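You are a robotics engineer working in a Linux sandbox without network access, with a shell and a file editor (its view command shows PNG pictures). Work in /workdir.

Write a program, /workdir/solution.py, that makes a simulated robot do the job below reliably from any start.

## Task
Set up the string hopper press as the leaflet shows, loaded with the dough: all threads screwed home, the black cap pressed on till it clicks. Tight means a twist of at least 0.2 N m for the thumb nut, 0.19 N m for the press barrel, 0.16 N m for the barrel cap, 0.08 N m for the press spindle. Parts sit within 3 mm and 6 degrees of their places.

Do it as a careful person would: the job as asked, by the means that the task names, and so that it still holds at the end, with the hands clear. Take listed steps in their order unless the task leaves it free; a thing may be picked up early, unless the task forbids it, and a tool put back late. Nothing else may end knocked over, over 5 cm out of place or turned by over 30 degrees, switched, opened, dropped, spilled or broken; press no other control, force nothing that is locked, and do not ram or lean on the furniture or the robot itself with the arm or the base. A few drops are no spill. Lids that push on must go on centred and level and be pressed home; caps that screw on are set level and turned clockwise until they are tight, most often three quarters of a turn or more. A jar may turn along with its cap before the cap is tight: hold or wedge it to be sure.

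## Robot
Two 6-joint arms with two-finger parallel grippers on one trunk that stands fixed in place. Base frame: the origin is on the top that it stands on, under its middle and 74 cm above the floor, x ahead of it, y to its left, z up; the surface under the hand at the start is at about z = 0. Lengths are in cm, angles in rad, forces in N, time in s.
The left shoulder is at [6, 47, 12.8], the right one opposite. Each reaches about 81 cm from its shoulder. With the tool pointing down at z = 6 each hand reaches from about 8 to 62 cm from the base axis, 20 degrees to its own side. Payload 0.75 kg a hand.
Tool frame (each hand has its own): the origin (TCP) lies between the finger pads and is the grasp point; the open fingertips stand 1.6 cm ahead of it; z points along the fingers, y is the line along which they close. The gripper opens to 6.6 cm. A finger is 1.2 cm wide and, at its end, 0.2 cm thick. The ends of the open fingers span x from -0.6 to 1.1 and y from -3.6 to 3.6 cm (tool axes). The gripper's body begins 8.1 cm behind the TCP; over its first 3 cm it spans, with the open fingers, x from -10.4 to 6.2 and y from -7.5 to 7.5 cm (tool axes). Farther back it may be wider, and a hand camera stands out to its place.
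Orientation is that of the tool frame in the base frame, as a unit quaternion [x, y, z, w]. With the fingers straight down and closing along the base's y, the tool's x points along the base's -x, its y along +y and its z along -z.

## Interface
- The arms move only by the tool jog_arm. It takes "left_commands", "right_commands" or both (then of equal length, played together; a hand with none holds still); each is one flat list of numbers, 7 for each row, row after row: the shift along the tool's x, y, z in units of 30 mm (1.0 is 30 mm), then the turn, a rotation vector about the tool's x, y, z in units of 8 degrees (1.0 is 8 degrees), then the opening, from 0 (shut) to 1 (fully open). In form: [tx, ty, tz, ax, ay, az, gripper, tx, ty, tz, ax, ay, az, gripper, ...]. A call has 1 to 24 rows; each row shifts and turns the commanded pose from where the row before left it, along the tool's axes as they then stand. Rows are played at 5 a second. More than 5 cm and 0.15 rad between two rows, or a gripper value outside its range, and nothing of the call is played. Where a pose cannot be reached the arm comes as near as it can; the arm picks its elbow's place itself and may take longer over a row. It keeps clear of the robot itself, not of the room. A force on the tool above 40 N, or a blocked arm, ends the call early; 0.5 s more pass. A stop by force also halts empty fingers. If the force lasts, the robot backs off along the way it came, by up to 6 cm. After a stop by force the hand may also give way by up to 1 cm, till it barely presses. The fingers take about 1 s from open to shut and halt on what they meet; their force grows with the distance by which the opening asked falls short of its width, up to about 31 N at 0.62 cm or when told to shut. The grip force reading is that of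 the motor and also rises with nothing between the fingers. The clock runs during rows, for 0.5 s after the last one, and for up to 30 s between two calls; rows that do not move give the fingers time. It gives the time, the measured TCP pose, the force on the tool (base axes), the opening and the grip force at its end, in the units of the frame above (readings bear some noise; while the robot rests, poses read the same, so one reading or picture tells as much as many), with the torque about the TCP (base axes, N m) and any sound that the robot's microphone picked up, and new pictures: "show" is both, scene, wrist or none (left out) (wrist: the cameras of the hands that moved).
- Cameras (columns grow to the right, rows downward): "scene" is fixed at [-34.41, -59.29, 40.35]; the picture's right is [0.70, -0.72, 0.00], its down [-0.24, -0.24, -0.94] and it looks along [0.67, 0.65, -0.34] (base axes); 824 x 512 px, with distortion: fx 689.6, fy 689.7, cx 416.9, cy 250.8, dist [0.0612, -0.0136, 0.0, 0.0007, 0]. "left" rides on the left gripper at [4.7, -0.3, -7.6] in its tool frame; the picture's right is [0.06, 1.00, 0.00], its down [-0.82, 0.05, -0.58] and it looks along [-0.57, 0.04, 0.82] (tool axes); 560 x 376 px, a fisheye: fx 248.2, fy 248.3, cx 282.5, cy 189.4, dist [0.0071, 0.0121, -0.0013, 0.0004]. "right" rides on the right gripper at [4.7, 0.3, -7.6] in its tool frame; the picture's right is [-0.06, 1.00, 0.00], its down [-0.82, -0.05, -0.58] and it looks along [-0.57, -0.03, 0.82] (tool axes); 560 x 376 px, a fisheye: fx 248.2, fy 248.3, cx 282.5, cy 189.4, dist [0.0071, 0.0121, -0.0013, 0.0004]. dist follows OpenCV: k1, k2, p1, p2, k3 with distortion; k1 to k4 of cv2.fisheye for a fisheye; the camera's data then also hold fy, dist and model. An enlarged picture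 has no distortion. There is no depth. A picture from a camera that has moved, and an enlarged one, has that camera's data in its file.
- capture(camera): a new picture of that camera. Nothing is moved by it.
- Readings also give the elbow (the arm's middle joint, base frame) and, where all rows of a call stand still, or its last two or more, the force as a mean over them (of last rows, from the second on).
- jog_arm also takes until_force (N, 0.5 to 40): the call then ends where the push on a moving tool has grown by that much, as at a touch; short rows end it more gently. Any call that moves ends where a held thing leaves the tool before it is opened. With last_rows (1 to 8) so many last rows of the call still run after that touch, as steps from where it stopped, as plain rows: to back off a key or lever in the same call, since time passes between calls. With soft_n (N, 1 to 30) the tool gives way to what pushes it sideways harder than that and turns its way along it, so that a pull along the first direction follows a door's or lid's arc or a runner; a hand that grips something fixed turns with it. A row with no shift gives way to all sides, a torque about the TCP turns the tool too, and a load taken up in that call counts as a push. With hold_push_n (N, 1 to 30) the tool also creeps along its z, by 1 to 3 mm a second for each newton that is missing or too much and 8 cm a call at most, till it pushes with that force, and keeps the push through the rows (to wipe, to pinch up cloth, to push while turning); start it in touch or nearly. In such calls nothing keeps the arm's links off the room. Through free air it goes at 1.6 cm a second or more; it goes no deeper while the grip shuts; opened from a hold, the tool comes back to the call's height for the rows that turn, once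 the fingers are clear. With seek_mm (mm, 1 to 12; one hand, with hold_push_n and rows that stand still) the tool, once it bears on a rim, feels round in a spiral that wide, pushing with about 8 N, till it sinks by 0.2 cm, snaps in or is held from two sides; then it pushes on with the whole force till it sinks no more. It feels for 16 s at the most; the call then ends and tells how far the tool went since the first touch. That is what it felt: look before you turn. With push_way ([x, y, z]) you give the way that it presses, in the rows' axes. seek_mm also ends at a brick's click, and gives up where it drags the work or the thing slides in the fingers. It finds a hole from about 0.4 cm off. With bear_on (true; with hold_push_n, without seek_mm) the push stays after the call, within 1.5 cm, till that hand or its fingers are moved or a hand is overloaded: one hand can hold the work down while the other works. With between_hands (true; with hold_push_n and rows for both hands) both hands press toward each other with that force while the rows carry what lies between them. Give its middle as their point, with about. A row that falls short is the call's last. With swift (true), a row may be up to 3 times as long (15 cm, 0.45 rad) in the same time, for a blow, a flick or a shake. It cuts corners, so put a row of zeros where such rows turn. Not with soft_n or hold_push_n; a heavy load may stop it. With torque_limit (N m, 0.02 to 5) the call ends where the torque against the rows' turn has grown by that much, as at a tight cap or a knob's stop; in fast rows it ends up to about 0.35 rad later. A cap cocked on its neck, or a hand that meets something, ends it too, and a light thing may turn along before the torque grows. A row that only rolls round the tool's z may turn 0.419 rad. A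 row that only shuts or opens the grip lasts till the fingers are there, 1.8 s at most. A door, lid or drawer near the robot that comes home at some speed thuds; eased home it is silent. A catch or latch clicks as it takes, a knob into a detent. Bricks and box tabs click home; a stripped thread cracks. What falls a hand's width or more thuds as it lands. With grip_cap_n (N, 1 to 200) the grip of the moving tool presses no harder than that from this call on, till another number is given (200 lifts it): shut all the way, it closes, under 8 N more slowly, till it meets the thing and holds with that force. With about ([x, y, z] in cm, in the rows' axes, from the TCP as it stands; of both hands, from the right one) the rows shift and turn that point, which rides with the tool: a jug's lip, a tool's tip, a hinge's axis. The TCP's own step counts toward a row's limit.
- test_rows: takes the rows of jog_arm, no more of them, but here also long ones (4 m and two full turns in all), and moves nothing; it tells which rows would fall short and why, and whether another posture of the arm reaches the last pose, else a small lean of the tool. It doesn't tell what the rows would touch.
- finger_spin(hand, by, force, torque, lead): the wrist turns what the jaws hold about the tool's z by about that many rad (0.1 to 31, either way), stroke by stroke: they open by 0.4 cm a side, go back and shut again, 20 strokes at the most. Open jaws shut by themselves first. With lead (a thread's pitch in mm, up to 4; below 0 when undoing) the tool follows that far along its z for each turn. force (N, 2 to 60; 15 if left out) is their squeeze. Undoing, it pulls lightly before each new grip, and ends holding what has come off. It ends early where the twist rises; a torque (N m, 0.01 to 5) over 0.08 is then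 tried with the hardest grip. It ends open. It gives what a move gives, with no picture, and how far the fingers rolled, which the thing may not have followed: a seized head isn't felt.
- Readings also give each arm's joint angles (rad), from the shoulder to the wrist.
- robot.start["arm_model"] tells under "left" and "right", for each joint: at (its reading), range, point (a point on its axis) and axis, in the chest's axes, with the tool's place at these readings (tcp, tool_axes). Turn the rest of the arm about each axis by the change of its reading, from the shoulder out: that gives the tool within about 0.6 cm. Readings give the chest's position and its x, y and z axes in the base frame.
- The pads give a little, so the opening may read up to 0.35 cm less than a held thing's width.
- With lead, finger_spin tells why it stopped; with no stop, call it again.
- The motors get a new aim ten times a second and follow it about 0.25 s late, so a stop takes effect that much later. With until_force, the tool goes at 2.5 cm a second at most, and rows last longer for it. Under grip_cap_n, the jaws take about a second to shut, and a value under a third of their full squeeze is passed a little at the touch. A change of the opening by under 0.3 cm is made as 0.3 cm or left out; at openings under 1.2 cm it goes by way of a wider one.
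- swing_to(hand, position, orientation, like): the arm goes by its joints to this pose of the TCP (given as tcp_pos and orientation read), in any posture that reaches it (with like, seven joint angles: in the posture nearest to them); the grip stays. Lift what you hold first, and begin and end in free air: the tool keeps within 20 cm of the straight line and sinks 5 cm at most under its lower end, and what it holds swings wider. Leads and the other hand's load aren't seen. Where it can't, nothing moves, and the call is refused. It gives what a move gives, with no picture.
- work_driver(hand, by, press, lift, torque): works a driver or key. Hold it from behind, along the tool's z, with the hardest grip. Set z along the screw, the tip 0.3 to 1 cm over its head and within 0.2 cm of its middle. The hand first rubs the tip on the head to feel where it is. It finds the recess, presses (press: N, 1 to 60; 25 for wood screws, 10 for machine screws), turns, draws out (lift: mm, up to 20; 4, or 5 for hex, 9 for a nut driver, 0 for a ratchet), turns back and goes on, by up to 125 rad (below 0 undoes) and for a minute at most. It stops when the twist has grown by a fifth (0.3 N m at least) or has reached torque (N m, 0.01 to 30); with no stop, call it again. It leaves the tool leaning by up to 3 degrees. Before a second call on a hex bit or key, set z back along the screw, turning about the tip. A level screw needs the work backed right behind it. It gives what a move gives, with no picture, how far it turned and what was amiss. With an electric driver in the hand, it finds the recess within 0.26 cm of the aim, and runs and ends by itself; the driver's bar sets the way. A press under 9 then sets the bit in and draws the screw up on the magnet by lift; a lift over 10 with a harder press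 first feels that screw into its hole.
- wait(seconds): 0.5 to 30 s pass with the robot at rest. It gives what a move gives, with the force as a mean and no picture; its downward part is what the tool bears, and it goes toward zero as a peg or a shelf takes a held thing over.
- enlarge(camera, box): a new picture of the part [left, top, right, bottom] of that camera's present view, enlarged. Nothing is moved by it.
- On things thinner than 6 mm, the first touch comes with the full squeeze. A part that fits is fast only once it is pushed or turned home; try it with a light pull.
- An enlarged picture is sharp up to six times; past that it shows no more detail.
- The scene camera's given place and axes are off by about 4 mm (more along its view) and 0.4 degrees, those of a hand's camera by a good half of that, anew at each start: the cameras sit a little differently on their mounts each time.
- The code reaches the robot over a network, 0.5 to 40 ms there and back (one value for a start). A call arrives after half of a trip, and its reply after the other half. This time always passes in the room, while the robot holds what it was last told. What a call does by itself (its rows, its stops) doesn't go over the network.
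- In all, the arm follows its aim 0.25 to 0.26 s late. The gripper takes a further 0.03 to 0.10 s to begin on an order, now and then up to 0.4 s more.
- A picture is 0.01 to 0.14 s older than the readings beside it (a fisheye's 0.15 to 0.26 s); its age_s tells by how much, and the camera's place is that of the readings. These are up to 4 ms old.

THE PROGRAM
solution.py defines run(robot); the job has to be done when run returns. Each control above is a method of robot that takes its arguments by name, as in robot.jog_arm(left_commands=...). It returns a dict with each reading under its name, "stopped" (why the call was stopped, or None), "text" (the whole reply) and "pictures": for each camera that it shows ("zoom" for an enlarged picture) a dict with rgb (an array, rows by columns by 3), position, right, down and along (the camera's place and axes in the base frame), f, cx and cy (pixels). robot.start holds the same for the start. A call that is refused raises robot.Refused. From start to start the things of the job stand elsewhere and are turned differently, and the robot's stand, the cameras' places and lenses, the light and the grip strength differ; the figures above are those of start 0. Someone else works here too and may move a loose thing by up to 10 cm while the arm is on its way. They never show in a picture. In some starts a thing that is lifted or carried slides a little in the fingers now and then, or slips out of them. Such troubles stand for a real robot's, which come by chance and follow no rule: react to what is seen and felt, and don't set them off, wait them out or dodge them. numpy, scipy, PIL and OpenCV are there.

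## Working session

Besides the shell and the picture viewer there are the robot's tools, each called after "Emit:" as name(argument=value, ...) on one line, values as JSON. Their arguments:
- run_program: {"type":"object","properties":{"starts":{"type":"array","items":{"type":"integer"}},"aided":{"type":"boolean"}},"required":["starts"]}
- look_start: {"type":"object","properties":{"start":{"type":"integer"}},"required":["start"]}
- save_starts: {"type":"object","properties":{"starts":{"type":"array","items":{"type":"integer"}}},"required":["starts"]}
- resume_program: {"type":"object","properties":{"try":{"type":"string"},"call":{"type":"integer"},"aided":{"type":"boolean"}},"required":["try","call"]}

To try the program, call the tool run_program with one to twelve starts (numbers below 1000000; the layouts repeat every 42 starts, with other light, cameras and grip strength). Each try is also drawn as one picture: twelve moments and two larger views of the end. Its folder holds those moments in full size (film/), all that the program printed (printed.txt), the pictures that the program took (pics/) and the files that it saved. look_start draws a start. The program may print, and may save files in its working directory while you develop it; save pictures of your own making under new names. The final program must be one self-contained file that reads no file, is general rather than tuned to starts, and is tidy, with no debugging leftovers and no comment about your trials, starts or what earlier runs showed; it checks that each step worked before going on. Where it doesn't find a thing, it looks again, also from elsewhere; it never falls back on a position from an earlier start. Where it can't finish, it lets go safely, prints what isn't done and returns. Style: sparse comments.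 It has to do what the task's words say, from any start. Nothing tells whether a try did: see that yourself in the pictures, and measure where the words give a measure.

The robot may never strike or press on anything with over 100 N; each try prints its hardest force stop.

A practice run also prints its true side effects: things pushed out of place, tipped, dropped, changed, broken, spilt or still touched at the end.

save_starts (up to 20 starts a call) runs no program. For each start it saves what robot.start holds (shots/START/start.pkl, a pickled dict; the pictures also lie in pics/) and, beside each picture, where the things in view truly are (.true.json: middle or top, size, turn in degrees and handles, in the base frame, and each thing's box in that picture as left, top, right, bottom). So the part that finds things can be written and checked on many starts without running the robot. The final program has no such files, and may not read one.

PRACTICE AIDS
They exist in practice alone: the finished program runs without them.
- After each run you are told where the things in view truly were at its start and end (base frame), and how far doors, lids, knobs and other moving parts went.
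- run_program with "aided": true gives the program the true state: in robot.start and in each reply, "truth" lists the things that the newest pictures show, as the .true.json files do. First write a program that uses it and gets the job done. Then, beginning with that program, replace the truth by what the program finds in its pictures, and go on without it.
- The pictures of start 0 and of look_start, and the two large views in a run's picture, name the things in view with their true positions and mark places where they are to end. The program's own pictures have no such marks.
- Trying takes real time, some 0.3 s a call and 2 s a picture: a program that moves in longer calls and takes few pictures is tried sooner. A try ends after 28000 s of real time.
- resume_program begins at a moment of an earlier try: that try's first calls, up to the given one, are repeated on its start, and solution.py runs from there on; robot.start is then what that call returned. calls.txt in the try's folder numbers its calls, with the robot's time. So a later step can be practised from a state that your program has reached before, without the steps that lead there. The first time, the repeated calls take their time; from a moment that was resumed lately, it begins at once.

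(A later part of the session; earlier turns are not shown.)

```bash
cd /workdir; for s in 13 3; do echo "=========== $s"; grep -n -E ">>>>>|TROUBLE|=====|found|rummage|relay|study [a-z]|!!|Error|File|GAVE" runs/031_start$s/log.txt | cut -c1-190 | tail -62; done
```

```text
=========== 13
3:   28 #26 study l 0.67 n348 [-0.33 -0.19  0.25] [-1.2 -0.8 -0.1] ERR [0.23 0.23 0.2 ] tilt 1/0 dyaw 3
4:   34 #29 study l 0.67 n450 [-0.24 -0.16 -0.03] [-0.2  0.4 -0. ] ERR [-0.54  0.4  -0.03] tilt 0/0 dyaw 3
5:   40 #32 study l 0.74 n435 [-0.03  0.04 -0.06] [ 0.4  0.5 -0.2] ERR [-0.44  0.41 -0.06] tilt 1/0 dyaw 1
6:   48 #36 study l 0.63 n336 [-0.01 -0.02 -0.26] [-0.6 -0.4  0.1] ERR [-0.51  0.35 -0.26] tilt 1/0 dyaw 0
7:   54 #39 study l 0.65 n341 [-0.06  0.09  0.23] [-0.2  0.5  0.1] ERR [-0.44  0.46  0.23] tilt 1/0 dyaw 1
8:   63 #43 study l 0.76 n421 [ 0.03 -0.01 -0.03] [-0.  -0.2  0.1] ERR [-0.4   0.37 -0.03] tilt 0/0 dyaw 0
9:   78 #49 study r 0.69 n297 [ 1.62 -0.91  0.15] [-2.2 -1.4  0.9] ERR [ 1.08 -0.35  0.14] tilt 3/0 dyaw 1
10:   86 #53 study r 0.73 n420 [-0.11 -0.04  0.15] [-0.7 -0.2  0.1] ERR [0.02 0.72 0.15] tilt 1/0 dyaw 1
11:   92 #56 study r 0.61 n454 [ 0.03 -0.06 -0.19] [-0.4 -0.3  0. ] ERR [ 0.25  0.77 -0.19] tilt 1/0 dyaw 1
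12:   97 #59 study r 0.62 n336 [ 0.08 -0.14  0.02] [-0.8 -0.2 -0.2] ERR [0.25 0.68 0.02] tilt 1/0 dyaw 1
13:  106 #63 study r 0.64 n330 [-0.08 -0.06 -0.01] [-0.1  0.6  0. ] ERR [ 0.18  0.74 -0.01] tilt 1/0 dyaw 1
14:  113 #67 study r 0.61 n408 [-0.1  -0.02 -0.05] [-0.1  0.1  0.2] ERR [ 0.14  0.8  -0.05] tilt 0/0 dyaw 1
17:  186 #151 found cap 1.71 [ 52. -40.   2.] ERR [ 0.23  0.44 -0.19] tilt 14/14
18:  186 #151 found wheel 1.68 [ 27. -24.   1.] ERR [ 0.11  0.28 -0.3 ] tilt 0/0 dyaw 0
19:  186 #151 found ribbon disc 1.68 [25. 30.  1.] ERR [-0.12  0.3  -0.01] tilt 0/0 dyaw 0
20:  186 #151 found noodle disc 1.65 [19. 26.  1.] ERR [-0.1   0.22  0.08] tilt 15/15
21:  186 #151 found star disc 1.64 [17. 37.  1.] ERR [-0.31  0.15 -0.09] tilt 0/0 dyaw 0
22:  186 #151 found steel disc 1.62 [ 22. -37.   1.] ERR [ 0.32  0.13 -0.1 ] tilt 0/0
23:  186 #151 found piston 1.61 [ 43. -46.   2.] ERR [ 0.38  0.35 -0.23] tilt 19/19
24:  186 #151 found barrel 1.60 [ 46. -22.   5.] ERR [ 0.33  0.35 -0.21] tilt 0/0
25:  186 #151 found bridge 1.59 [46. 28.  3.] ERR [-0.05  0.3   0.07] tilt 0/0 dyaw 1
26:  186 #151 found saucer 1.56 [34. 35.  2.] ERR [-0.2   0.21  0.09] tilt 0/0
27:  186 #151 found nut 1.47 [35. 17.  1.] ERR [ 0.05  0.26 -0.34] tilt 0/0
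28:  186 #151 found dough 1.45 [ 37. -36.   3.] ERR [ 0.2   0.33 -0.25] tilt 1/0
29:  186 #151 found nut 1.43 [33. 22.  1.] ERR [-0.03  0.31 -0.34] tilt 0/0
30:  186 #151 found black cap 1.31 [ 26. -44.   2.] ERR [ 0.28  0.17 -0.11] tilt 1/0
31:  186 #151 found spindle 1.24 [ 36. -29.   2.] ERR [ 0.14  0.31 -0.06] tilt 81/80
46:  276 #184 ===== star disc
48:  287 #196 study star disc l 0.67 n487 [ 0.08 -0.02  0.28] [-0.1 -0.1 -0. ] ERR [-0.22  0.14  0.19] tilt 0/0 dyaw 0
69:  331 #295 ===== ribbon disc
71:  343 #303 study ribbon disc l 0.74 n627 [-0.11 -0.14  0.19] [-0.2  0.   0. ] ERR [-0.23  0.17  0.18] tilt 0/0 dyaw 0
92:  382 #344 ===== noodle disc
94:  394 #352 study noodle disc l 0.76 n550 [-0.06 -0.12  0.06] [-0.8 -0.3  0. ] ERR [-0.17  0.11  0.14] tilt 16/15
115:  433 #437 ===== saucer
117:  446 #446 study saucer l 0.59 n923 [-0.05  0.    0.13] [0.1 0.1 0. ] ERR [-0.24  0.22  0.23] tilt 0/0
124:  469 #467 >>>>> DROP saucer 0.7 at [24.52 -1.22 12.41] base [18.34 -0.49]
125:  471 #470 >>>>> NOW [([24.5, -1.1, 6.1], 70)]
126:  471 #470 TROUBLE left the tool (on purpose)
130:  543 #514 rummage saucer r 0.13 n324 [0. 0. 0.] [0. 0. 0.] ERR [-13.86   5.48   0.38] tilt 46/70
132:  File "solution.py", line 2749, in run
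135:  File "solution.py", line 2629, in persist
137:  File "solution.py", line 2607, in advance
140:  File "solution.py", line 2590, in after_fall
143:  File "solution.py", line 1801, in locate
146:  File "solution.py", line 1801, in <genexpr>
149:  File "solution.py", line 1766, in leads
150:    for thing.pose in self.rummage(thing, centre) if centre is not None and thing.handled else []:
152:  File "solution.py", line 2807, in _ru
153:    t=time.process_time();r=_rum(s,thing,centre);log('rummaged',thing.name,len(r),'cpu %.0f'%(time.process_time()-t),[(u['centre'],u['tilt']) for u in TRUTH.get(thing.kind,[])]);return r
155:  File "solution.py", line 1755, in rummage
158:TypeError: can't multiply sequence by non-int of type 'numpy.bool'
=========== 3
113:  504 #604 study ribbon disc r 0.54 n680 [-0.01 -0.01  0.13] [-0.8 -0.   0.7] ERR [0.03 0.38 0.26] tilt 0/0 dyaw 1
134:  555 #646 ===== noodle disc
136:  572 #655 study noodle disc l 0.75 n424 [-0.02  0.16  0.05] [-0.1 -0.1 -0.2] ERR [ 0.01  0.34 -0.12] tilt 0/0 dyaw -1
157:  623 #721 ===== saucer
159:  636 #729 study saucer l 0.73 n1047 [-0.23  0.08 -0.1 ] [-0.1 -0.2  0. ] ERR [-0.25  0.26 -0.24] tilt 0/0
180:  697 #781 ===== bridge
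182:  710 #789 study bridge l 0.54 n1493 [-0.3  -0.08  0.17] [-0.2  0.2  0.1] ERR [-0.11  0.23 -0.14] tilt 0/0 dyaw 0
189:  737 #805 >>>>> DROP bridge out at [20.53 -3.29 11.8 ] base [21.23 -6.46]
190:  740 #808 >>>>> NOW [([19.0, 6.9, 1.2], 8)]
191:  740 #808 TROUBLE left the tool (on purpose)
193:  760 #820 study bridge r 0.00 n999 [-0.22 -0.94 -0.36] [ 0.  -0.2  0.8] ERR [  1.56 -11.43   6.02] tilt 0/8
194:  806 #845 found bridge 1.67 [19.  7.  1.] ERR [0.08 0.3  0.02] tilt 7/8
196:  819 #853 study bridge l 0.64 n857 [-0.06 -0.09 -0.21] [ 0.  -0.1 -0.2] ERR [ 0.02  0.2  -0.19] tilt 7/8
211:  846 #868 ===== ribbon disc
219:  846 #870 ===== noodle disc
234:  866 #884 ===== saucer
249:  887 #898 TROUBLE the saucer does not sit right
250:  897 #906 study saucer r 0.57 n1310 [-0.03  0.09  0.04] [   0.4   -0.3 -129.7] ERR [0.14 0.34 0.16] tilt 0/0
271:  953 #958 ===== bridge
273:  971 #967 study bridge l 0.53 n890 [-0.    0.02  0.06] [0.6 0.1 0.1] ERR [ 0.02  0.22 -0.13] tilt 8/8
274:  992 #1000 study bridge l 0.54 n1111 [-0.03 -0.04  0.02] [ 0.4  0.1 -0. ] ERR [-0.01  0.18 -0.11] tilt 8/8
275: 1014 #1033 study bridge l 0.49 n1112 [0.06 0.04 0.11] [ 0.5  0.6 -0. ] ERR [ 0.05  0.21 -0.  ] tilt 9/8
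276: 1023 #1074 relay l [10. 18.  0.] [0. 0. 1.] bridge (0.24, 0.24, 5.58, 0.6, 31, 0.55, False)
278: 1040 #1088   !! stopped in row 2 (left hand): the force on the tool passed its limit at 40 N (the readings []
279: 1040 #1088 TROUBLE the left arm was stopped: stopped in row 2 (left hand): the force on the tool passed its limit at 40 N (the re
280: 1054 #1098 study bridge l 0.51 n1082 [ 0.1  -0.07 -0.11] [-1.8 -0.7  0.1] ERR [ 0.08  0.24 -0.18] tilt 6/8
282: 1076 #1111   !! stopped in row 2 (left hand): the force on the tool passed its limit at 42 N (the readings []
283: 1076 #1111 TROUBLE the left arm was stopped: stopped in row 2 (left hand): the force on the tool passed its limit at 42 N (the re
284: 1090 #1121 study bridge l 0.65 n939 [ 0.03  0.03 -0.04] [ 0.5  0.1 -0. ] ERR [ 0.08  0.22 -0.15] tilt 8/8
285: 1099 #1155 relay l [10. 18.  0.] [0. 0. 1.] bridge (0.24, 0.24, 5.58, 0.6, 31, 0.55, False)
287: 1113 #1165   !! stopped in row 2 (left hand): the force on the tool passed its limit at 40 N (the readings []
288: 1113 #1165 TROUBLE the left arm was stopped: stopped in row 2 (left hand): the force on the tool passed its limit at 40 N (the re
289: 1126 #1175 study bridge l 0.64 n941 [-0.02  0.12 -0.04] [ 0.7  0.2 -0. ] ERR [ 0.05  0.25 -0.15] tilt 8/8
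290: 1136 #1209 relay l [10. 18.  0.] [0. 0. 1.] bridge (0.24, 0.24, 5.58, 0.6, 31, 0.55, False)
292: 1150 #1220   !! stopped in row 2 (left hand): the force on the tool passed its limit at 40 N (the readings []
293: 1150 #1220 TROUBLE the left arm was stopped: stopped in row 2 (left hand): the force on the tool passed its limit at 40 N (the re
294: 1164 #1230 study bridge l 0.42 n1091 [ 0.04 -0.03 -0.  ] [-0.2 -0.6  0.8] ERR [ 0.04  0.19 -0.1 ] tilt 7/8
299: 1200 #1268 TROUBLE the fingers missed the bridge
300: 1222 #1283 study bridge l 0.57 n965 [-0.2   2.1  -0.52] [ -0.8 -11.2 171.2] ERR [ 0.15  0.18 -0.02] tilt 0/0 dyaw -0
322: 1277 #1327 ===== first nut
324: 1290 #1335 study first nut l 0.59 n208 [0.17 1.1  0.54] [ 0.1 -0.3 -0. ] ERR [-0.16  0.29 -0.15] tilt 0/0
406: 1470 #1533 ===== second nut
408: 1483 #1542 study second nut l 0.58 n264 [-0.21  1.23  0.42] [ 0.1 -0.5 -0. ] ERR [-0.14  0.28 -0.19] tilt 0/0
490: 1662 #1730 ===== steel disc
492: 1680 #1739 study steel disc r 0.65 n479 [ 0.02 -0.07  0.3 ] [0.1 0.2 0. ] ERR [0.01 0.21 0.32] tilt 0/0
499: 1708 #1757 >>>>> DROP steel disc 0.9 at [22.17 -2.89 14.02] base [21.29 -6.57]
500: 1711 #1760 >>>>> NOW [([22.0, -3.2, 8.9], 0)]
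501: 1711 #1760 TROUBLE left the tool (on purpose)
503: 1723 #1770 study steel disc r 0.36 n353 [0.12 0.14 0.04] [ 6.4 -8.1 -8.1] ERR [-1.05 -0.45 -0.42] tilt 10/0
506: 1786 #1806 rummage steel disc r 0.64 n519 [0. 0. 0.] [0. 0. 0.] ERR [0.13 0.3  0.15] tilt 0/0
508:  File "solution.py", line 2749, in run
511:  File "solution.py", line 2629, in persist
513:  File "solution.py", line 2607, in advance
516:  File "solution.py", line 2590, in after_fall
519:  File "solution.py", line 1801, in locate
522:  File "solution.py", line 1801, in <genexpr>
525:  File "solution.py", line 1766, in leads
526:    for thing.pose in self.rummage(thing, centre) if centre is not None and thing.handled else []:
528:  File "solution.py", line 2807, in _ru
529:    t=time.process_time();r=_rum(s,thing,centre);log('rummaged',thing.name,len(r),'cpu %.0f'%(time.process_time()-t),[(u['centre'],u['tilt']) for u in TRUTH.get(thing.kind,[])]);return r
531:  File "solution.py", line 1755, in rummage
534:TypeError: can't multiply sequence by non-int of type 'numpy.bool'
```

```bash
cd /workdir && for s in 2; do echo "=========== $s"; grep -E ">>>>>|TROUBLE|=====|found|rummage|relay|study [a-z][a-z]|!!|Error|GAVE" runs/031_start$s/log.txt | cut -c1-150 | tail -n +16; done
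```

```text
=========== 2
  318 #213 ===== star disc
  329 #226 study star disc l 0.68 n600 [-0.   -0.03 -0.02] [-0.1 -0.5 -0.1] ERR [-0.63  0.38  0.02] tilt 0/0 dyaw 0
  357 #288 >>>>> DROP star disc out at [14.35  6.84  6.6 ] base [19.29  3.63]
  360 #291 >>>>> NOW [([14.3, 6.6, 3.1], 0)]
  360 #291 TROUBLE left the tool (on purpose)
  371 #302 study star disc l 0.25 n332 [-0.12  0.25 -0.41] [-7.4  1.2 77. ] ERR [-1.74  3.07 -0.88] tilt 7/0 dyaw 18
  405 #335 found star disc 1.47 [14.  7.  3.] ERR [-0.04  0.33 -0.09] tilt 1/0 dyaw 1
  417 #344 study star disc l 0.54 n635 [ 0.01  0.06 -0.1 ] [-0.6 -0.  -0.3] ERR [-0.03  0.39 -0.19] tilt 0/0 dyaw 1
  423 #409 relay l [14. 22.  0.] [0. 0. 1.] star disc (0.75, 0.7, 4.0, 0.4, 20, 1.3, False)
  463 #439 study star disc l 0.60 n623 [-0.01 -0.03  0.12] [  0.4   0.1 -60. ] ERR [-0.19  0.33 -0.01] tilt 0/0 dyaw 0
  503 #490 ===== ribbon disc
  515 #498 study ribbon disc l 0.67 n646 [-0.06 -0.06  0.02] [0.  0.1 0.4] ERR [-0.32  0.42 -0.04] tilt 0/0 dyaw 1
  554 #570 ===== noodle disc
  566 #579 study noodle disc l 0.77 n481 [ 0.26  0.09 -0.08] [  -0.7   -0.4 -119.6] ERR [-0.18  0.21 -0.1 ] tilt 0/0 dyaw 0
  611 #639 ===== saucer
  626 #647 study saucer l 0.47 n1055 [-0.   -0.03 -0.  ] [-0.3 -0.3  0.1] ERR [-0.58  0.49  0.09] tilt 0/0
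  652 #666 >>>>> DROP saucer out at [17.41  0.39  9.42] base [19.44  3.6 ]
  654 #669 >>>>> NOW [([17.7, 0.2, 4.0], 10)]
  654 #669 TROUBLE left the tool (on purpose)
  703 #701 found saucer 1.32 [18.  0.  4.] ERR [-0.03  0.23  0.3 ] tilt 9/10
  714 #709 study saucer l 0.56 n867 [-0.07  0.15 -0.41] [ 0.4  0.1 -0.1] ERR [-0.1   0.37 -0.11] tilt 9/10
  722 #751 relay r [ 12. -18.   0.] [0. 0. 1.] saucer (1.63, 1.85, 0.12, 0.4, 31, 1.3, False)
  777 #799 ===== ribbon disc
  777 #801 ===== noodle disc
  804 #821 ===== saucer
  815 #829 study saucer r 0.58 n1058 [-0.01 -0.31  0.23] [-0.9  0.2  0.2] ERR [0.46 0.23 0.2 ] tilt 0/0
  872 #879 ===== bridge
  887 #888 study bridge l 0.56 n949 [-0.17 -0.16  0.03] [-0.5  0.   0. ] ERR [-0.55  0.59 -0.01] tilt 0/0 dyaw 1
  937 #929 ===== first nut
  949 #937 study first nut l 0.56 n206 [-0.08  0.15  0.45] [-0.2 -0.4  0. ] ERR [-0.3   0.57  0.05] tilt 0/0
  974 #954 >>>>> DROP first nut out at [21.45 13.05 11.85] base [19.39  3.59]
  977 #957 >>>>> NOW [([38.9, 30.8, 1.8], 0), ([19.2, 24.9, 1.4], 90)]
  977 #957 TROUBLE left the tool (on purpose)
  988 #967 study first nut l 0.16 n191 [-1.14  0.32  0.29] [-11.3  -1.4  -4. ] ERR [  0.87 -13.26   7.85] tilt 12/90
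 1023 #992 found nut 1.31 [19. 25.  1.] ERR [-0.33  0.38 -0.02] tilt 89/90
 1035 #1000 study first nut l 0.62 n187 [-0.    0.05 -0.09] [  1.  -18.    0.4] ERR [-0.34  0.43 -0.13] tilt 90/90
 1057 #1015 ===== ribbon disc
 1057 #1017 ===== noodle disc
 1085 #1036 ===== first nut
 1102 #1045 study first nut l 0.55 n251 [-0.04 -0.06  0.08] [-2.  18.9 -0.7] ERR [-0.37  0.37 -0.05] tilt 90/90
 1111 #1357 relay l [16.78 25.55  1.4 ] [-0.87  0.5   0.  ] first nut (1.2, 1.2, 2.75, 0.85, 31, 1.3, False)
 1157 #1389 study first nut l 0.54 n322 [-0.1  -0.07  0.18] [ 65.1 -37.9   0.3] ERR [-0.3   0.26 -0.  ] tilt 90/90
 1165 #1424 relay l [16. 26.  0.] [0. 0. 1.] first nut (1.2, 1.2, 2.75, 0.85, 31, 1.3, False)
 1220 #1474 study first nut l 0.57 n236 [-0.11 -0.17 -0.12] [  0.5  -0.6 120.8] ERR [-0.28  0.28  0.01] tilt 0/0
 1398 #1639   !! stopped in row 1 (left hand): the held thing left the tool; the commanded pose is now the  []
 1413 #1670 TROUBLE the first nut is not seen between the fingers
 1415 #1672 TROUBLE the base is not where it was
 1541 #1843 ===== second nut
 1554 #1851 study second nut l 0.50 n229 [-0.13  0.04  0.48] [ 0.  -0.4 -0.1] ERR [-0.37  0.56  0.03] tilt 0/0
 1725 #2031 ===== steel disc
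 1744 #2040 study steel disc r 0.19 n121 [ 0.25  0.81 -0.47] [-23.2   2.6  -1.2] ERR [ 0.65  4.17 -0.55] tilt 23/0
 1778 #2079 found steel disc 1.51 [ 23. -12.   2.] ERR [0.3  0.42 0.13] tilt 0/0
 1790 #2087 study steel disc r 0.71 n493 [-0.01 -0.   -0.02] [0.1 0.2 0. ] ERR [0.3  0.41 0.11] tilt 0/0
 1833 #2125 ===== dough
 1845 #2133 study dough r 0.66 n178 [ 0.34 -2.24  0.21] [-0.9 -1.3  0.8] ERR [0.48 0.38 0.25] tilt 0/0
 1892 #2173 ===== barrel
 1904 #2181 study barrel r 0.55 n665 [-0.47 -0.99  0.03] [-0.2 -0.5  3.4] ERR [0.32 0.64 0.08] tilt 94/94
 1935 #2207 >>>>> DROP barrel 0.8 at [28.9  -1.92 19.37] base [20.66  1.83]
 1936 #2208   !!  ['heard: thud']
 1937 #2210 >>>>> NOW [([42.3, -2.5, 2.7], 94)]
 1937 #2210 TROUBLE left the tool (on purpose)
 1979 #2245 found barrel 1.38 [42. -2.  3.] ERR [ 0.03  0.64 -0.18] tilt 94/94
 1998 #2255 study barrel r 0.53 n833 [ 0.1  -0.03  0.2 ] [0.  0.2 0. ] ERR [0.13 0.61 0.  ] tilt 94/94
 2026 #2270 ===== ribbon disc
 2026 #2272 ===== noodle disc
 2054 #2292 ===== dough
 2076 #2306 ===== barrel
 2096 #2316 study barrel r 0.49 n826 [-0.07  0.06  0.02] [-0.  -0.2 -0.1] ERR [0.06 0.66 0.04] tilt 94/94
 2106 #2328 relay r [44.26  2.    2.93] [-1.    0.   -0.06] barrel (7.5, 4.6, 4.8, 0.9, 31, 1.3, False)
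 2167 #2371 study barrel l 0.44 n920 [ 0.09  0.3  -0.  ] [-0.1 -1.2  0.8] ERR [ 0.07  0.65 -0.12] tilt 95/94
 2340 #2549 ===== piston
 2357 #2558 study piston r 0.14 n263 [ 0.34 -1.46 -0.61] [-3.  -7.   3.3] ERR [-0.18  1.3  -0.46] tilt 8/0
 2389 #2589 found piston 1.56 [ 23. -33.   3.] ERR [0.69 0.29 0.36] tilt 1/0
 2400 #2597 study piston r 0.68 n361 [ 0.07  0.11 -0.02] [-0.6  0.2  0.1] ERR [0.77 0.41 0.34] tilt 0/0
 2444 #2633 ===== cap
 2458 #2641 study cap r 0.71 n552 [ 0.87 -1.74  0.15] [0.1 0.2 0. ] ERR [0.65 0.56 0.25] tilt 0/0
 2561 #2721 TROUBLE the cap is not seen between the fingers
 2674 #2848 ===== spindle
 2691 #2857 study spindle r 0.56 n661 [ 0.3  -0.15  0.09] [-1.6 -0.9 -0. ] ERR [1.11 0.44 0.41] tilt 81/80
 2724 #2887 >>>>> DROP spindle out at [23.46  1.74 28.37] base [20.77  1.94]
 2726 #2890 >>>>> NOW [([23.6, 1.3, 22.1], 0)]
 2726 #2890 TROUBLE left the tool (on purpose)
 2745 #2901 study spindle l 0.33 n376 [-0.07  0.03  0.11] [-0.  -0.3 72.5] ERR [ 0.06  0.33 -0.05] tilt 0/0 dyaw 0
 2772 #2915 ===== ribbon disc
 2772 #2917 ===== noodle disc
 2800 #2955 ===== spindle
 2819 #2964 study spindle l 0.32 n454 [-0.   -0.06 -0.18] [0.  0.  1.3] ERR [ 0.06  0.28 -0.23] tilt 0/0 dyaw 2
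 2973 #3104 ===== wheel
 2991 #3113 study wheel r 0.56 n1162 [-0.2  -1.57  0.05] [-0.   0.3  3.1] ERR [0.36 0.64 0.06] tilt 0/0 dyaw 1
 3060 #3164 TROUBLE the base is not where it was
 3184 #3207 TROUBLE the base is not where it was
 3222 #3221 TROUBLE the base is not where it was
 3275 #3240 TROUBLE the base is not where it was
 3412 #3285 TROUBLE the base is not where it was
 3532 #3323 TROUBLE the base is not where it was
 3586 #3346 TROUBLE the base is not where it was
 3715 #3392 TROUBLE the base is not where it was
 3791 #3417 TROUBLE the base is not where it was
 3926 #3458 TROUBLE the base is not where it was
 4063 #3496 TROUBLE the base is not where it was
 4111 #3511 TROUBLE the base is not where it was
 4160 #3526 TROUBLE the base is not where it was
    if NOW['t']-NOW.setdefault('t0',NOW['t'])>CAP: raise RuntimeError('time cap')
RuntimeError: time cap
```

```bash
cd /workdir && for s in 8; do echo "=========== $s"; grep -E ">>>>>|TROUBLE|=====|found|rummage|relay|study [a-z][a-z]|!!|Error|GAVE" runs/031_start$s/log.txt | cut -c1-150 | tail -n +16; done; sed -n 95,113p runs/031_start3/log.txt | cut -c1-150
```

```text
=========== 8
  455 #301 ===== star disc
  460 #309 study star disc l 0.78 n252 [ 0.14  0.04 -0.02] [-0.2 -0.2 -0.1] ERR [-0.17  0.09 -0.06] tilt 0/0 dyaw -0
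  514 #404 ===== ribbon disc
  526 #413 study ribbon disc l 0.00 n476 [-0.45  0.11 -0.25] [-0.3  0.  30.9] ERR [ 2.63 -5.62 -0.31] tilt 0/0 dyaw 30
  562 #440 found ribbon disc 1.75 [12. 31.  1.] ERR [-0.27  0.07 -0.08] tilt 0/0 dyaw 0
  575 #453 study ribbon disc l 0.79 n503 [0.03 0.01 0.08] [-0.3 -0.3 -0.1] ERR [-0.24  0.08  0.  ] tilt 0/0 dyaw 0
  625 #567 ===== noodle disc
  639 #580 study noodle disc l 0.73 n452 [0.05 0.12 0.09] [ 0.  -0.1  0.1] ERR [-0.18  0.02  0.01] tilt 0/0 dyaw -1
  671 #651 >>>>> DROP noodle disc over at [ 9.78 -3.54  4.02] base [15.84  2.64]
  676 #654 >>>>> NOW [([9.9, -3.6, 2.9], 5)]
  676 #654 TROUBLE left the tool (on purpose)
  699 #679 study noodle disc r 0.64 n489 [-0.16  0.16  0.29] [  6.   -1.1 119.4] ERR [-0.04 -0.1   0.11] tilt 5/5
  723 #698 ===== ribbon disc
  723 #700 ===== noodle disc
  745 #719 study noodle disc r 0.67 n481 [ 0.02 -0.04 -0.19] [-3.3 -3.7  0.2] ERR [-0.06 -0.11 -0.08] tilt 0/5
  805 #923 ===== saucer
  822 #935 study saucer l 0.51 n836 [-0.05  0.01  0.02] [-0.2 -0.1 -1.1] ERR [-0.25 -0.06  0.09] tilt 0/0
  880 #998 ===== bridge
  894 #1006 study bridge l 0.39 n1366 [-0.09  0.01  0.36] [-0.6 -0.1  0.2] ERR [-0.28 -0.07  0.33] tilt 0/0 dyaw 0
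  942 #1045 ===== first nut
  955 #1053 study first nut l 0.47 n210 [-0.01 -0.    0.73] [ 0.3 -0.5 -0. ] ERR [-0.16 -0.06  0.26] tilt 0/0
 1140 #1234 ===== second nut
 1153 #1242 study second nut l 0.65 n276 [ 0.02 -0.07  0.17] [ -0.  -18.   -0.7] ERR [-0.23 -0.01  0.01] tilt 90/90
 1156 #1243 relay l [36. 16.  0.] [0. 0. 1.] second nut (1.2, 1.2, 2.75, 0.85, 31, 1.3, False)
 1174 #1256   !! stopped in row 5 (left hand): the held thing left the tool; the commanded pose is now the  []
 1174 #1256 TROUBLE the left arm was stopped: stopped in row 5 (left hand): the held thing left the tool; the commanded pose is no
 1209 #1287 found nut 1.36 [41. 15.  0.] ERR [-0.28  0.01 -0.89] tilt 0/180
 1221 #1295 study second nut l 0.41 n254 [0.06 0.04 0.36] [-0.1 -0.   0. ] ERR [-0.22  0.04 -0.52] tilt 0/180
 1254 #1318 TROUBLE the second nut is not seen in the hand
 1260 #1326 >>>>> DROP second nut over at [18.58 -4.35 11.22] base [15.75  2.93]
 1263 #1329 >>>>> NOW [([41.0, 15.4, 3.7], 180), ([18.8, -4.3, 8.4], 180)]
 1263 #1329 TROUBLE left the tool (on purpose)
 1283 #1340 study second nut r 0.38 n155 [ 0.18 -0.13 -1.2 ] [0.1 0.3 0.1] ERR [-0.04 -0.08 -0.44] tilt 0/180
 1292 #1584 relay r [ 24.  -14.    0.9] [0. 0. 1.] second nut (1.2, 1.2, 2.75, 0.85, 31, 1.3, False)
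 1356 #1630 ===== ribbon disc
 1356 #1632 ===== noodle disc
 1387 #1681 ===== second nut
 1399 #1694 study second nut r 0.56 n360 [-0.25 -0.61  1.63] [  23.5 -178.     0.8] ERR [ 0.02 -0.07  0.08] tilt 179/180
 1419 #1703 study second nut r 0.64 n313 [ 0.03  0.02 -0.02] [  1.4   0.3 119.9] ERR [ 0.05 -0.03  0.06] tilt 179/180
 1426 #1812 relay r [ 24.78 -13.55   2.3 ] [-0.87 -0.5   0.  ] second nut (1.2, 1.2, 2.75, 0.85, 31, 1.3, False)
 1484 #1845 study second nut r 0.68 n311 [ 0.18 -0.56  0.02] [43.7 24.9 -0.2] ERR [-0.03 -0.08  0.04] tilt 90/90
 1492 #1847 relay r [ 24.  -16.    0.9] [0. 0. 1.] second nut (1.2, 1.2, 2.75, 0.85, 31, 1.3, False)
 1545 #1889 study second nut r 0.48 n254 [ 0.02 -0.08 -0.11] [   0.8    0.7 -134.4] ERR [-0.01 -0.14  0.03] tilt 0/0
 1737 #2073 ===== steel disc
 1749 #2081 study steel disc r 0.69 n372 [-0.05 -0.22  0.03] [0.1 0.5 0. ] ERR [ 0.05 -0.07  0.11] tilt 19/19
 1801 #2124 ===== dough
 1815 #2132 study dough r 0.91 n210 [ 0.05 -0.03  0.09] [ 0.1 -0.1 -0. ] ERR [0.06 0.06 0.03] tilt 0/0
 1838 #2148 >>>>> DROP dough 0.8 at [26.68 -0.52 12.15] base [15.71  2.55]
 1843 #2151 >>>>> NOW [([31.1, -0.8, 1.6], 91)]
 1843 #2151 TROUBLE left the tool (on purpose)
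 1885 #2179 found dough 1.59 [31. -1.  2.] ERR [-0.18  0.05  0.02] tilt 91/91
 1905 #2189 study dough r 0.86 n267 [0.09 0.   0.17] [-2.8  1.2  0. ] ERR [-0.09  0.05  0.15] tilt 92/91
 1932 #2209 ===== ribbon disc
 1932 #2211 ===== noodle disc
 1964 #2263 ===== steel disc
 1987 #2279 ===== dough
 2006 #2289 study dough r 0.78 n262 [-0.03  0.   -0.06] [17.7 -2.5 -0.4] ERR [-0.12  0.05  0.13] tilt 90/91
 2064 #2339 ===== barrel
 2077 #2347 study barrel r 0.67 n1532 [-0.17  0.09  0.03] [ 0.   0.2 -0. ] ERR [-0.07  0.18  0.03] tilt 0/0
 2237 #2499 ===== piston
 2251 #2507 study piston r 0.73 n347 [ 0.13 -0.08  0.15] [-0.  -1.4  4.1] ERR [ 0.07 -0.01  0.12] tilt 19/20
 2296 #2541 ===== cap
 2311 #2549 study cap r 0.67 n985 [ 0.03 -0.01  0.16] [ 0.1 -0.1 -0. ] ERR [0.05 0.14 0.13] tilt 0/0
 2347 #2574 >>>>> DROP cap out at [21.19 -3.31 20.  ] base [15.85  2.52]
 2350 #2577 >>>>> NOW [([35.3, -5.2, 1.7], 0)]
 2350 #2577 TROUBLE left the tool (on purpose)
 2389 #2603 found cap 1.52 [35. -5.  2.] ERR [-0.28 -0.06 -0.06] tilt 0/0
 2409 #2613 study cap r 0.68 n498 [0.19 0.07 0.24] [-0.3  0.2 -0. ] ERR [-0.08  0.02  0.18] tilt 0/0
 2436 #2635 ===== ribbon disc
 2436 #2637 ===== noodle disc
 2469 #2689 ===== cap
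 2484 #2708 study cap r 0.55 n447 [-0.03  0.01 -0.1 ] [-0. -0. -0.] ERR [-0.12  0.03  0.08] tilt 0/0
 2608 #2813 ===== spindle
 2622 #2821 study spindle r 0.54 n519 [-0.07 -0.22 -0.07] [-2.9  3.7  0.7] ERR [ 0.05 -0.12  0.13] tilt 81/80
 2821 #3018 ===== wheel
 2839 #3027 study wheel r 0.66 n1514 [-0.25 -0.06  0.19] [0.2 0.4 0.2] ERR [0.05 0.08 0.04] tilt 0/0 dyaw -0
 2905 #3083 ===== black cap
 2920 #3091 study black cap r 0.70 n178 [-0.03 -0.13  0.29] [ 0.7  0.2 -0.2] ERR [-0.1   0.13  0.26] tilt 0/0
 2955 #3117 >>>>> DROP black cap out at [20.23  3.49 29.46] base [16.51  3.06]
 2957 #3118   !!  ['heard: thud']
 2958 #3120 >>>>> NOW [([50.7, 7.9, 1.0], 90)]
 2958 #3120 TROUBLE left the tool (on purpose)
 2978 #3131 study black cap l 0.00 n135 [-0.24 -0.37 -0.05] [ 0.5 -0.   2.4] ERR [-31.52  -4.87  23.02] tilt 0/90
 3011 #3175 rummage black cap l 0.46 n67 [0. 0. 0.] [0. 0. 0.] ERR [-26.18 -14.55   1.73] tilt 111/90
    for thing.pose in self.rummage(thing, centre) if centre is not None and thing.handled else []:
    t=time.process_time();r=_rum(s,thing,centre);log('rummaged',thing.name,len(r),'cpu %.0f'%(time.process_time()-t),[(u['centre'],u['tilt']) for u in
  File "solution.py", line 1755, in rummage
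TypeError: can't multiply sequence by non-int of type 'numpy.bool'
  468 #577 held ribbon disc r 0.83 n469 [-0.  0.  0.] [-0.  -0.1  0. ] 
  468 #577 held ribbon disc r 0.83 n469 [-0.  0.  0.] [-0.  -0.1  0. ] 
  472 #579 down r off [0.03 0.41 0.21] [0.8 0.  0.1] gap 3.91 sq 18.4 F [-2. -1. 26.]
  482 #587 station r 0.72 n322 [-0.04  0.19  0.15] [ 0.1 -0.5  0.2] ERR [ 0.2  -0.17  0.19] tilt 0/0 dyaw -0
  482 #588 mate r 0.86 n356 [-0.02 -0.04  0.07] [-0.   0.  -0.1] 
  482 #588 seat star disc r 0.79 n448 [-0.04  0.07  0.01] [-0.   0.4 -0. ] ERR [0.12 0.3  0.23] tilt 0/0 dyaw -0
  488 #591 station r 0.63 n420 [ 0.02 -0.01 -0.08] [ 0.1  0.  -0. ] ERR [ 0.21 -0.24  0.18] tilt 0/0 dyaw -0
  488 #592 mate r 0.79 n304 [-0.03  0.03  0.08] [-0.  -0.1 -0.1] 
  488 #592 seat star disc r 0.78 n498 [-0.04  0.07  0.02] [ 0.3 -0.   0.1] ERR [0.11 0.31 0.23] tilt 0/0 dyaw -0
  493 #595 station r 0.69 n375 [-0.04  0.06 -0.01] [-0.1  0.2  0.1] ERR [ 0.17 -0.16  0.26] tilt 0/0 dyaw -0
  493 #596 mate r 0.78 n372 [ 0.05 -0.05 -0.01] [0.  0.  0.1] 
  493 #596 seat star disc r 0.71 n580 [-0.04  0.07 -0.02] [-0.2 -0.5 -0.1] ERR [0.14 0.31 0.19] tilt 1/0 dyaw -0
  493 #596 verify l [0.42 0.04 0.08 0.02] [-0.02  0.08  0.01]
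  493 #596 verify l [0.39 0.06 0.06 0.06] [-0.03  0.07  0.02]
  493 #596 verify l [0.41 0.08 0.11 0.01] [-0.03  0.08 -0.02]
  493 #596 verify l [0.42 0.04 0.08 0.02] [-0.02  0.08  0.01]
  493 #596 ===== ribbon disc
  493 #596 SAVED ribbon disc tests 274 cpu 94 rss 407
  504 #604 study ribbon disc r 0.54 n680 [-0.01 -0.01  0.13] [-0.8 -0.   0.7] ERR [0.03 0.38 0.26] tilt 0/0 dyaw 1
```

```bash
cd /workdir && awk '$1>=1355 && $1<=1470' runs/031_start2/log.txt | cut -c1-170 | grep -v tighten | head -70; awk '$1>=3040 && $1<=3290' runs/031_start2/log.txt | cut -c1-150 | head -50
```

```text
 1355 #1584 regrip l 0.33 n404 [-0.03  0.02  0.03] [-0. -0. -0.] 
 1359 #1589 centred l off [0.04 0.05 0.05] [-0.   0.2 -0. ] gap 4.03 sq 0.0 F [ 1. -0. -0.]
 1366 #1593 stroke [0.] z 9.50 q5 -0.01 T 0.02 gap 2.67 sq 23 [-1. -1.  0.]
 1369 #1595 stroke [0.] z 9.40 q5 2.83 T 0.07 gap 2.65 sq 23 [-2.  3.  7.]
 1369 #1595 height [0.04 5.39] z 9.40 q5 2.83 T 0.07 gap 2.65 sq 23 [-2.  3.  7.]
 1375 #1601 regrip l 0.32 n404 [-0.06  0.03  0.05] [-0.  0. -0.] 
 1377 #1603 centred l off [ 0.02 -0.04  0.03] [-0.6  0.1  0.2] gap 4.03 sq 0.0 F [ 1. -4. -2.]
 1382 #1607 stroke [0.] z 9.30 q5 -0.01 T 0.05 gap 2.65 sq 23 [-2.  3.  4.]
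 1385 #1609 stroke [1.] z 9.17 q5 0.99 T -0.05 gap 2.56 sq 22 [-2. 10.  0.]
 1398 #1639   !! stopped in row 1 (left hand): the held thing left the tool; the commanded pose is now the  []
 1407 #1663 height [-0.02  6.  ] z 9.31 q5 1.60 T 0.04 gap 0.00 sq 16 [ 2. -0.  1.]
 1413 #1670 regrip l 0.07 n371 [ 0.32 -0.03 -0.07] [0. 0. 0.] 
 1413 #1670 TROUBLE the first nut is not seen between the fingers
 1415 #1672 station l 0.17 n450 [ 1.62 -0.96 -0.12] [ 0.1  0.5 -0.5] ERR [-0.74  1.61 -0.27] tilt 0/0 dyaw 10
 1415 #1672 TROUBLE the base is not where it was
 1420 #1676 base l 0.46 n648 [13.69  9.84 -0.21] [-0.3  0.9 32.4] ERR [-0.62  0.45 -0.21] tilt 1/0 dyaw 0
 1428 #1679 base l 0.44 n711 [13.86  9.94 -0.08] [ 0.2 -0.5 32.9] ERR [-0.54  0.49 -0.08] tilt 1/0 dyaw 1
 1436 #1682 base l 0.46 n648 [13.79  9.79 -0.21] [-0.4  0.4 32.8] ERR [-0.56  0.4  -0.21] tilt 1/0 dyaw 1
 1448 #1687 station l 0.50 n420 [ 0.05 -0.1  -0.04] [-0.4  0.3  0.4] ERR [-0.47  0.42 -0.12] tilt 0/0 dyaw 1
 1448 #1688 mate l 0.66 n209 [-0.01  0.09  0.12] [ 0.1  0.  -0.5] 
 1448 #1688 seat first nut l 0.35 n228 [ 0.06 -0.07 -0.13] [0.7 0.5 0. ] ERR [-0.01  0.44 -0.04] tilt 1/0
 1454 #1691 station l 0.41 n684 [-0.03 -0.09 -0.11] [-0.1  0.3  0. ] ERR [-0.56  0.46 -0.13] tilt 0/0 dyaw 1
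 1454 #1692 mate l 0.52 n519 [ 0.07 -0.04 -0.09] [-0.1 -0.   0.3] 
 1454 #1692 seat first nut l 0.43 n223 [ 0.03 -0.05  0.04] [ 0.  -0.6 -1.7] ERR [ 0.02  0.35 -0.09] tilt 0/0
 1460 #1695 station l 0.39 n655 [-0.09  0.08  0.06] [-0.2 -0.1 -0.5] ERR [-0.54  0.5  -0.15] tilt 0/0 dyaw 1
 1460 #1696 mate l 0.46 n777 [-0.05 -0.    0.08] [-0.2  0.2  0.6] 
 1460 #1696 seat first nut l 0.29 n188 [ 0.06 -0.09 -0.03] [ 0.3  0.4 -1.7] ERR [-0.03  0.39 -0.05] tilt 1/0
 1460 #1696 verify l [0.22 0.28 0.19 0.  ] [ 0.08  0.07 -0.13]
 1460 #1696 verify l [0.11 0.09 0.13 0.  ] [0.05 0.02 0.04]
 1460 #1696 verify l [0.23 0.08 0.12 0.  ] [ 0.1   0.07 -0.03]
 1460 #1696 verify l [0.11 0.09 0.13 0.  ] [0.05 0.02 0.04]
 1466 #1700 station l 0.41 n601 [-0.   -0.01 -0.13] [ 0.4  0.  -0.5] ERR [-0.53  0.41 -0.17] tilt 0/0 dyaw 1
 1469 #1704 regrip l 0.26 n402 [0.01 0.   0.07] [-0.  0. -0.] 
 3051 #3157 hover r off [-0.01 -0.04  0.03] [-0.  -0.  -0.1] gap 2.52 sq 23.2 F [ 2.  6. -1.]
 3053 #3158 dip r off [-0.05  0.07  0.18] [-0.4  0.3 -0.1] gap 2.52 sq 22.7 F [ -4. -12.  -3.] 0.5
 3055 #3159 sink r off [-0.02  0.04  0.21] [ 0.2 -0.1 -0.3] gap 2.52 sq 22.8 F [ 4. 12.  6.] 0.05
 3060 #3164 station r 0.34 n350 [-0.05  0.04 -0.09] [ 0.  -0.   0.1] ERR [-0.61  0.39 -0.14] tilt 0/0 dyaw 0
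 3060 #3164 TROUBLE the base is not where it was
 3073 #3170 base l 0.26 n690 [11.93 12.22 -0.65] [-0.7  0.8 42.5] ERR [-0.58  0.63 -0.65] tilt 1/0 dyaw -0
 3084 #3173 base l 0.39 n797 [11.94 12.13 -0.07] [ 0.3  0.  42.8] ERR [-0.6   0.45 -0.07] tilt 0/0 dyaw 0
 3094 #3176 base l 0.38 n777 [11.86 12.09 -0.21] [ 0.3  0.2 42.1] ERR [-0.67  0.41 -0.21] tilt 0/0 dyaw -0
 3103 #3180 base l 0.37 n552 [11.93 12.15 -0.17] [-0.1  0.2 42.5] ERR [-0.6   0.51 -0.17] tilt 0/0 dyaw -0
 3114 #3183 base l 0.40 n782 [11.97 12.1  -0.07] [ 0.2  0.  43. ] ERR [-0.57  0.43 -0.07] tilt 0/0 dyaw 0
 3125 #3186 base l 0.38 n806 [11.99 12.12 -0.03] [ 0.2  0.1 43.2] ERR [-0.54  0.44 -0.03] tilt 0/0 dyaw 1
 3141 #3191 base r 0.45 n433 [11.7  12.07 -0.58] [-0.6  1.1 43.6] ERR [-0.79  0.48 -0.58] tilt 1/0 dyaw 1
 3151 #3194 base r 0.47 n641 [11.99 12.01 -0.16] [-0.7  0.4 43.6] ERR [-0.55  0.41 -0.16] tilt 1/0 dyaw 1
 3161 #3197 base r 0.43 n587 [12.07 12.11 -0.01] [-0.5  0.  43.4] ERR [-0.49  0.48 -0.01] tilt 0/0 dyaw 1
 3178 #3203 station l 0.38 n636 [-0.08  0.18  0.23] [ 0.8  0.2 -0.8] ERR [-0.62  0.53  0.07] tilt 0/0 dyaw 0
 3178 #3204 mate l 0.43 n1210 [0.02 0.02 0.  ] [-0.1 -0.1  0.1] 
 3178 #3204 seat wheel l 0.68 n610 [-0.01 -0.04 -0.22] [ 0.3 -0.1  1.7] ERR [ 0.06  0.39 -0.18] tilt 0/0 dyaw 1
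 3184 #3207 station l 0.33 n460 [-0.1  -0.13  0.02] [-0.   0.  -0.3] ERR [-0.67  0.39  0.09] tilt 0/0 dyaw -0
 3184 #3207 TROUBLE the base is not where it was
 3190 #3211 base l 0.40 n778 [11.78 11.98 -0.2 ] [ 0.4  0.2 42.2] ERR [-0.78  0.47 -0.2 ] tilt 0/0 dyaw -1
 3201 #3214 base l 0.37 n784 [12.02 11.93 -0.06] [ 0.2 -0.1 43. ] ERR [-0.57  0.43 -0.06] tilt 0/0 dyaw 0
 3212 #3217 base l 0.25 n710 [11.88 12.25 -0.24] [ 3.1  0.9 43.3] ERR [-0.56  0.57 -0.25] tilt 3/0 dyaw 1
 3222 #3221 station l 0.35 n630 [ 0.17 -0.11  0.19] [-0.4 -0.2  0.4] ERR [-0.62  0.4  -0.01] tilt 0/0 dyaw -0
 3222 #3221 TROUBLE the base is not where it was
 3226 #3225 base l 0.41 n675 [12.36 11.95 -0.18] [ 0.  -0.2 43.8] ERR [-0.46  0.44 -0.18] tilt 0/0 dyaw 0
 3239 #3228 base l 0.37 n789 [12.28 11.88 -0.09] [ 0.1 -0.1 43.5] ERR [-0.53  0.37 -0.09] tilt 0/0 dyaw 0
 3252 #3231 base l 0.40 n770 [12.17 11.85 -0.06] [ 0.2  0.1 43.2] ERR [-0.63  0.34 -0.06] tilt 0/0 dyaw -0
 3269 #3236 station l 0.35 n634 [0.08 0.12 0.24] [-0.1 -0.2  0.5] ERR [-0.57  0.47  0.18] tilt 0/0 dyaw 0
 3269 #3237 mate l 0.46 n1399 [ 0.01  0.05 -0.05] [-0.  -0.   0.3] 
 3269 #3237 seat wheel l 0.66 n543 [ 0.05  0.01 -0.29] [0.1 0.2 1.5] ERR [ 0.07  0.37 -0.17] tilt 0/0 dyaw 1
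 3275 #3240 station l 0.34 n443 [-0.06 -0.09 -0.17] [ 0.1  0.1 -0.2] ERR [-0.6   0.4  -0.04] tilt 0/0 dyaw 0
 3275 #3240 TROUBLE the base is not where it was
 3281 #3244 base l 0.39 n655 [12.1 12.  -0.2] [ 0.2 -0.2 43.1] ERR [-0.45  0.49 -0.2 ] tilt 0/0 dyaw 1
```

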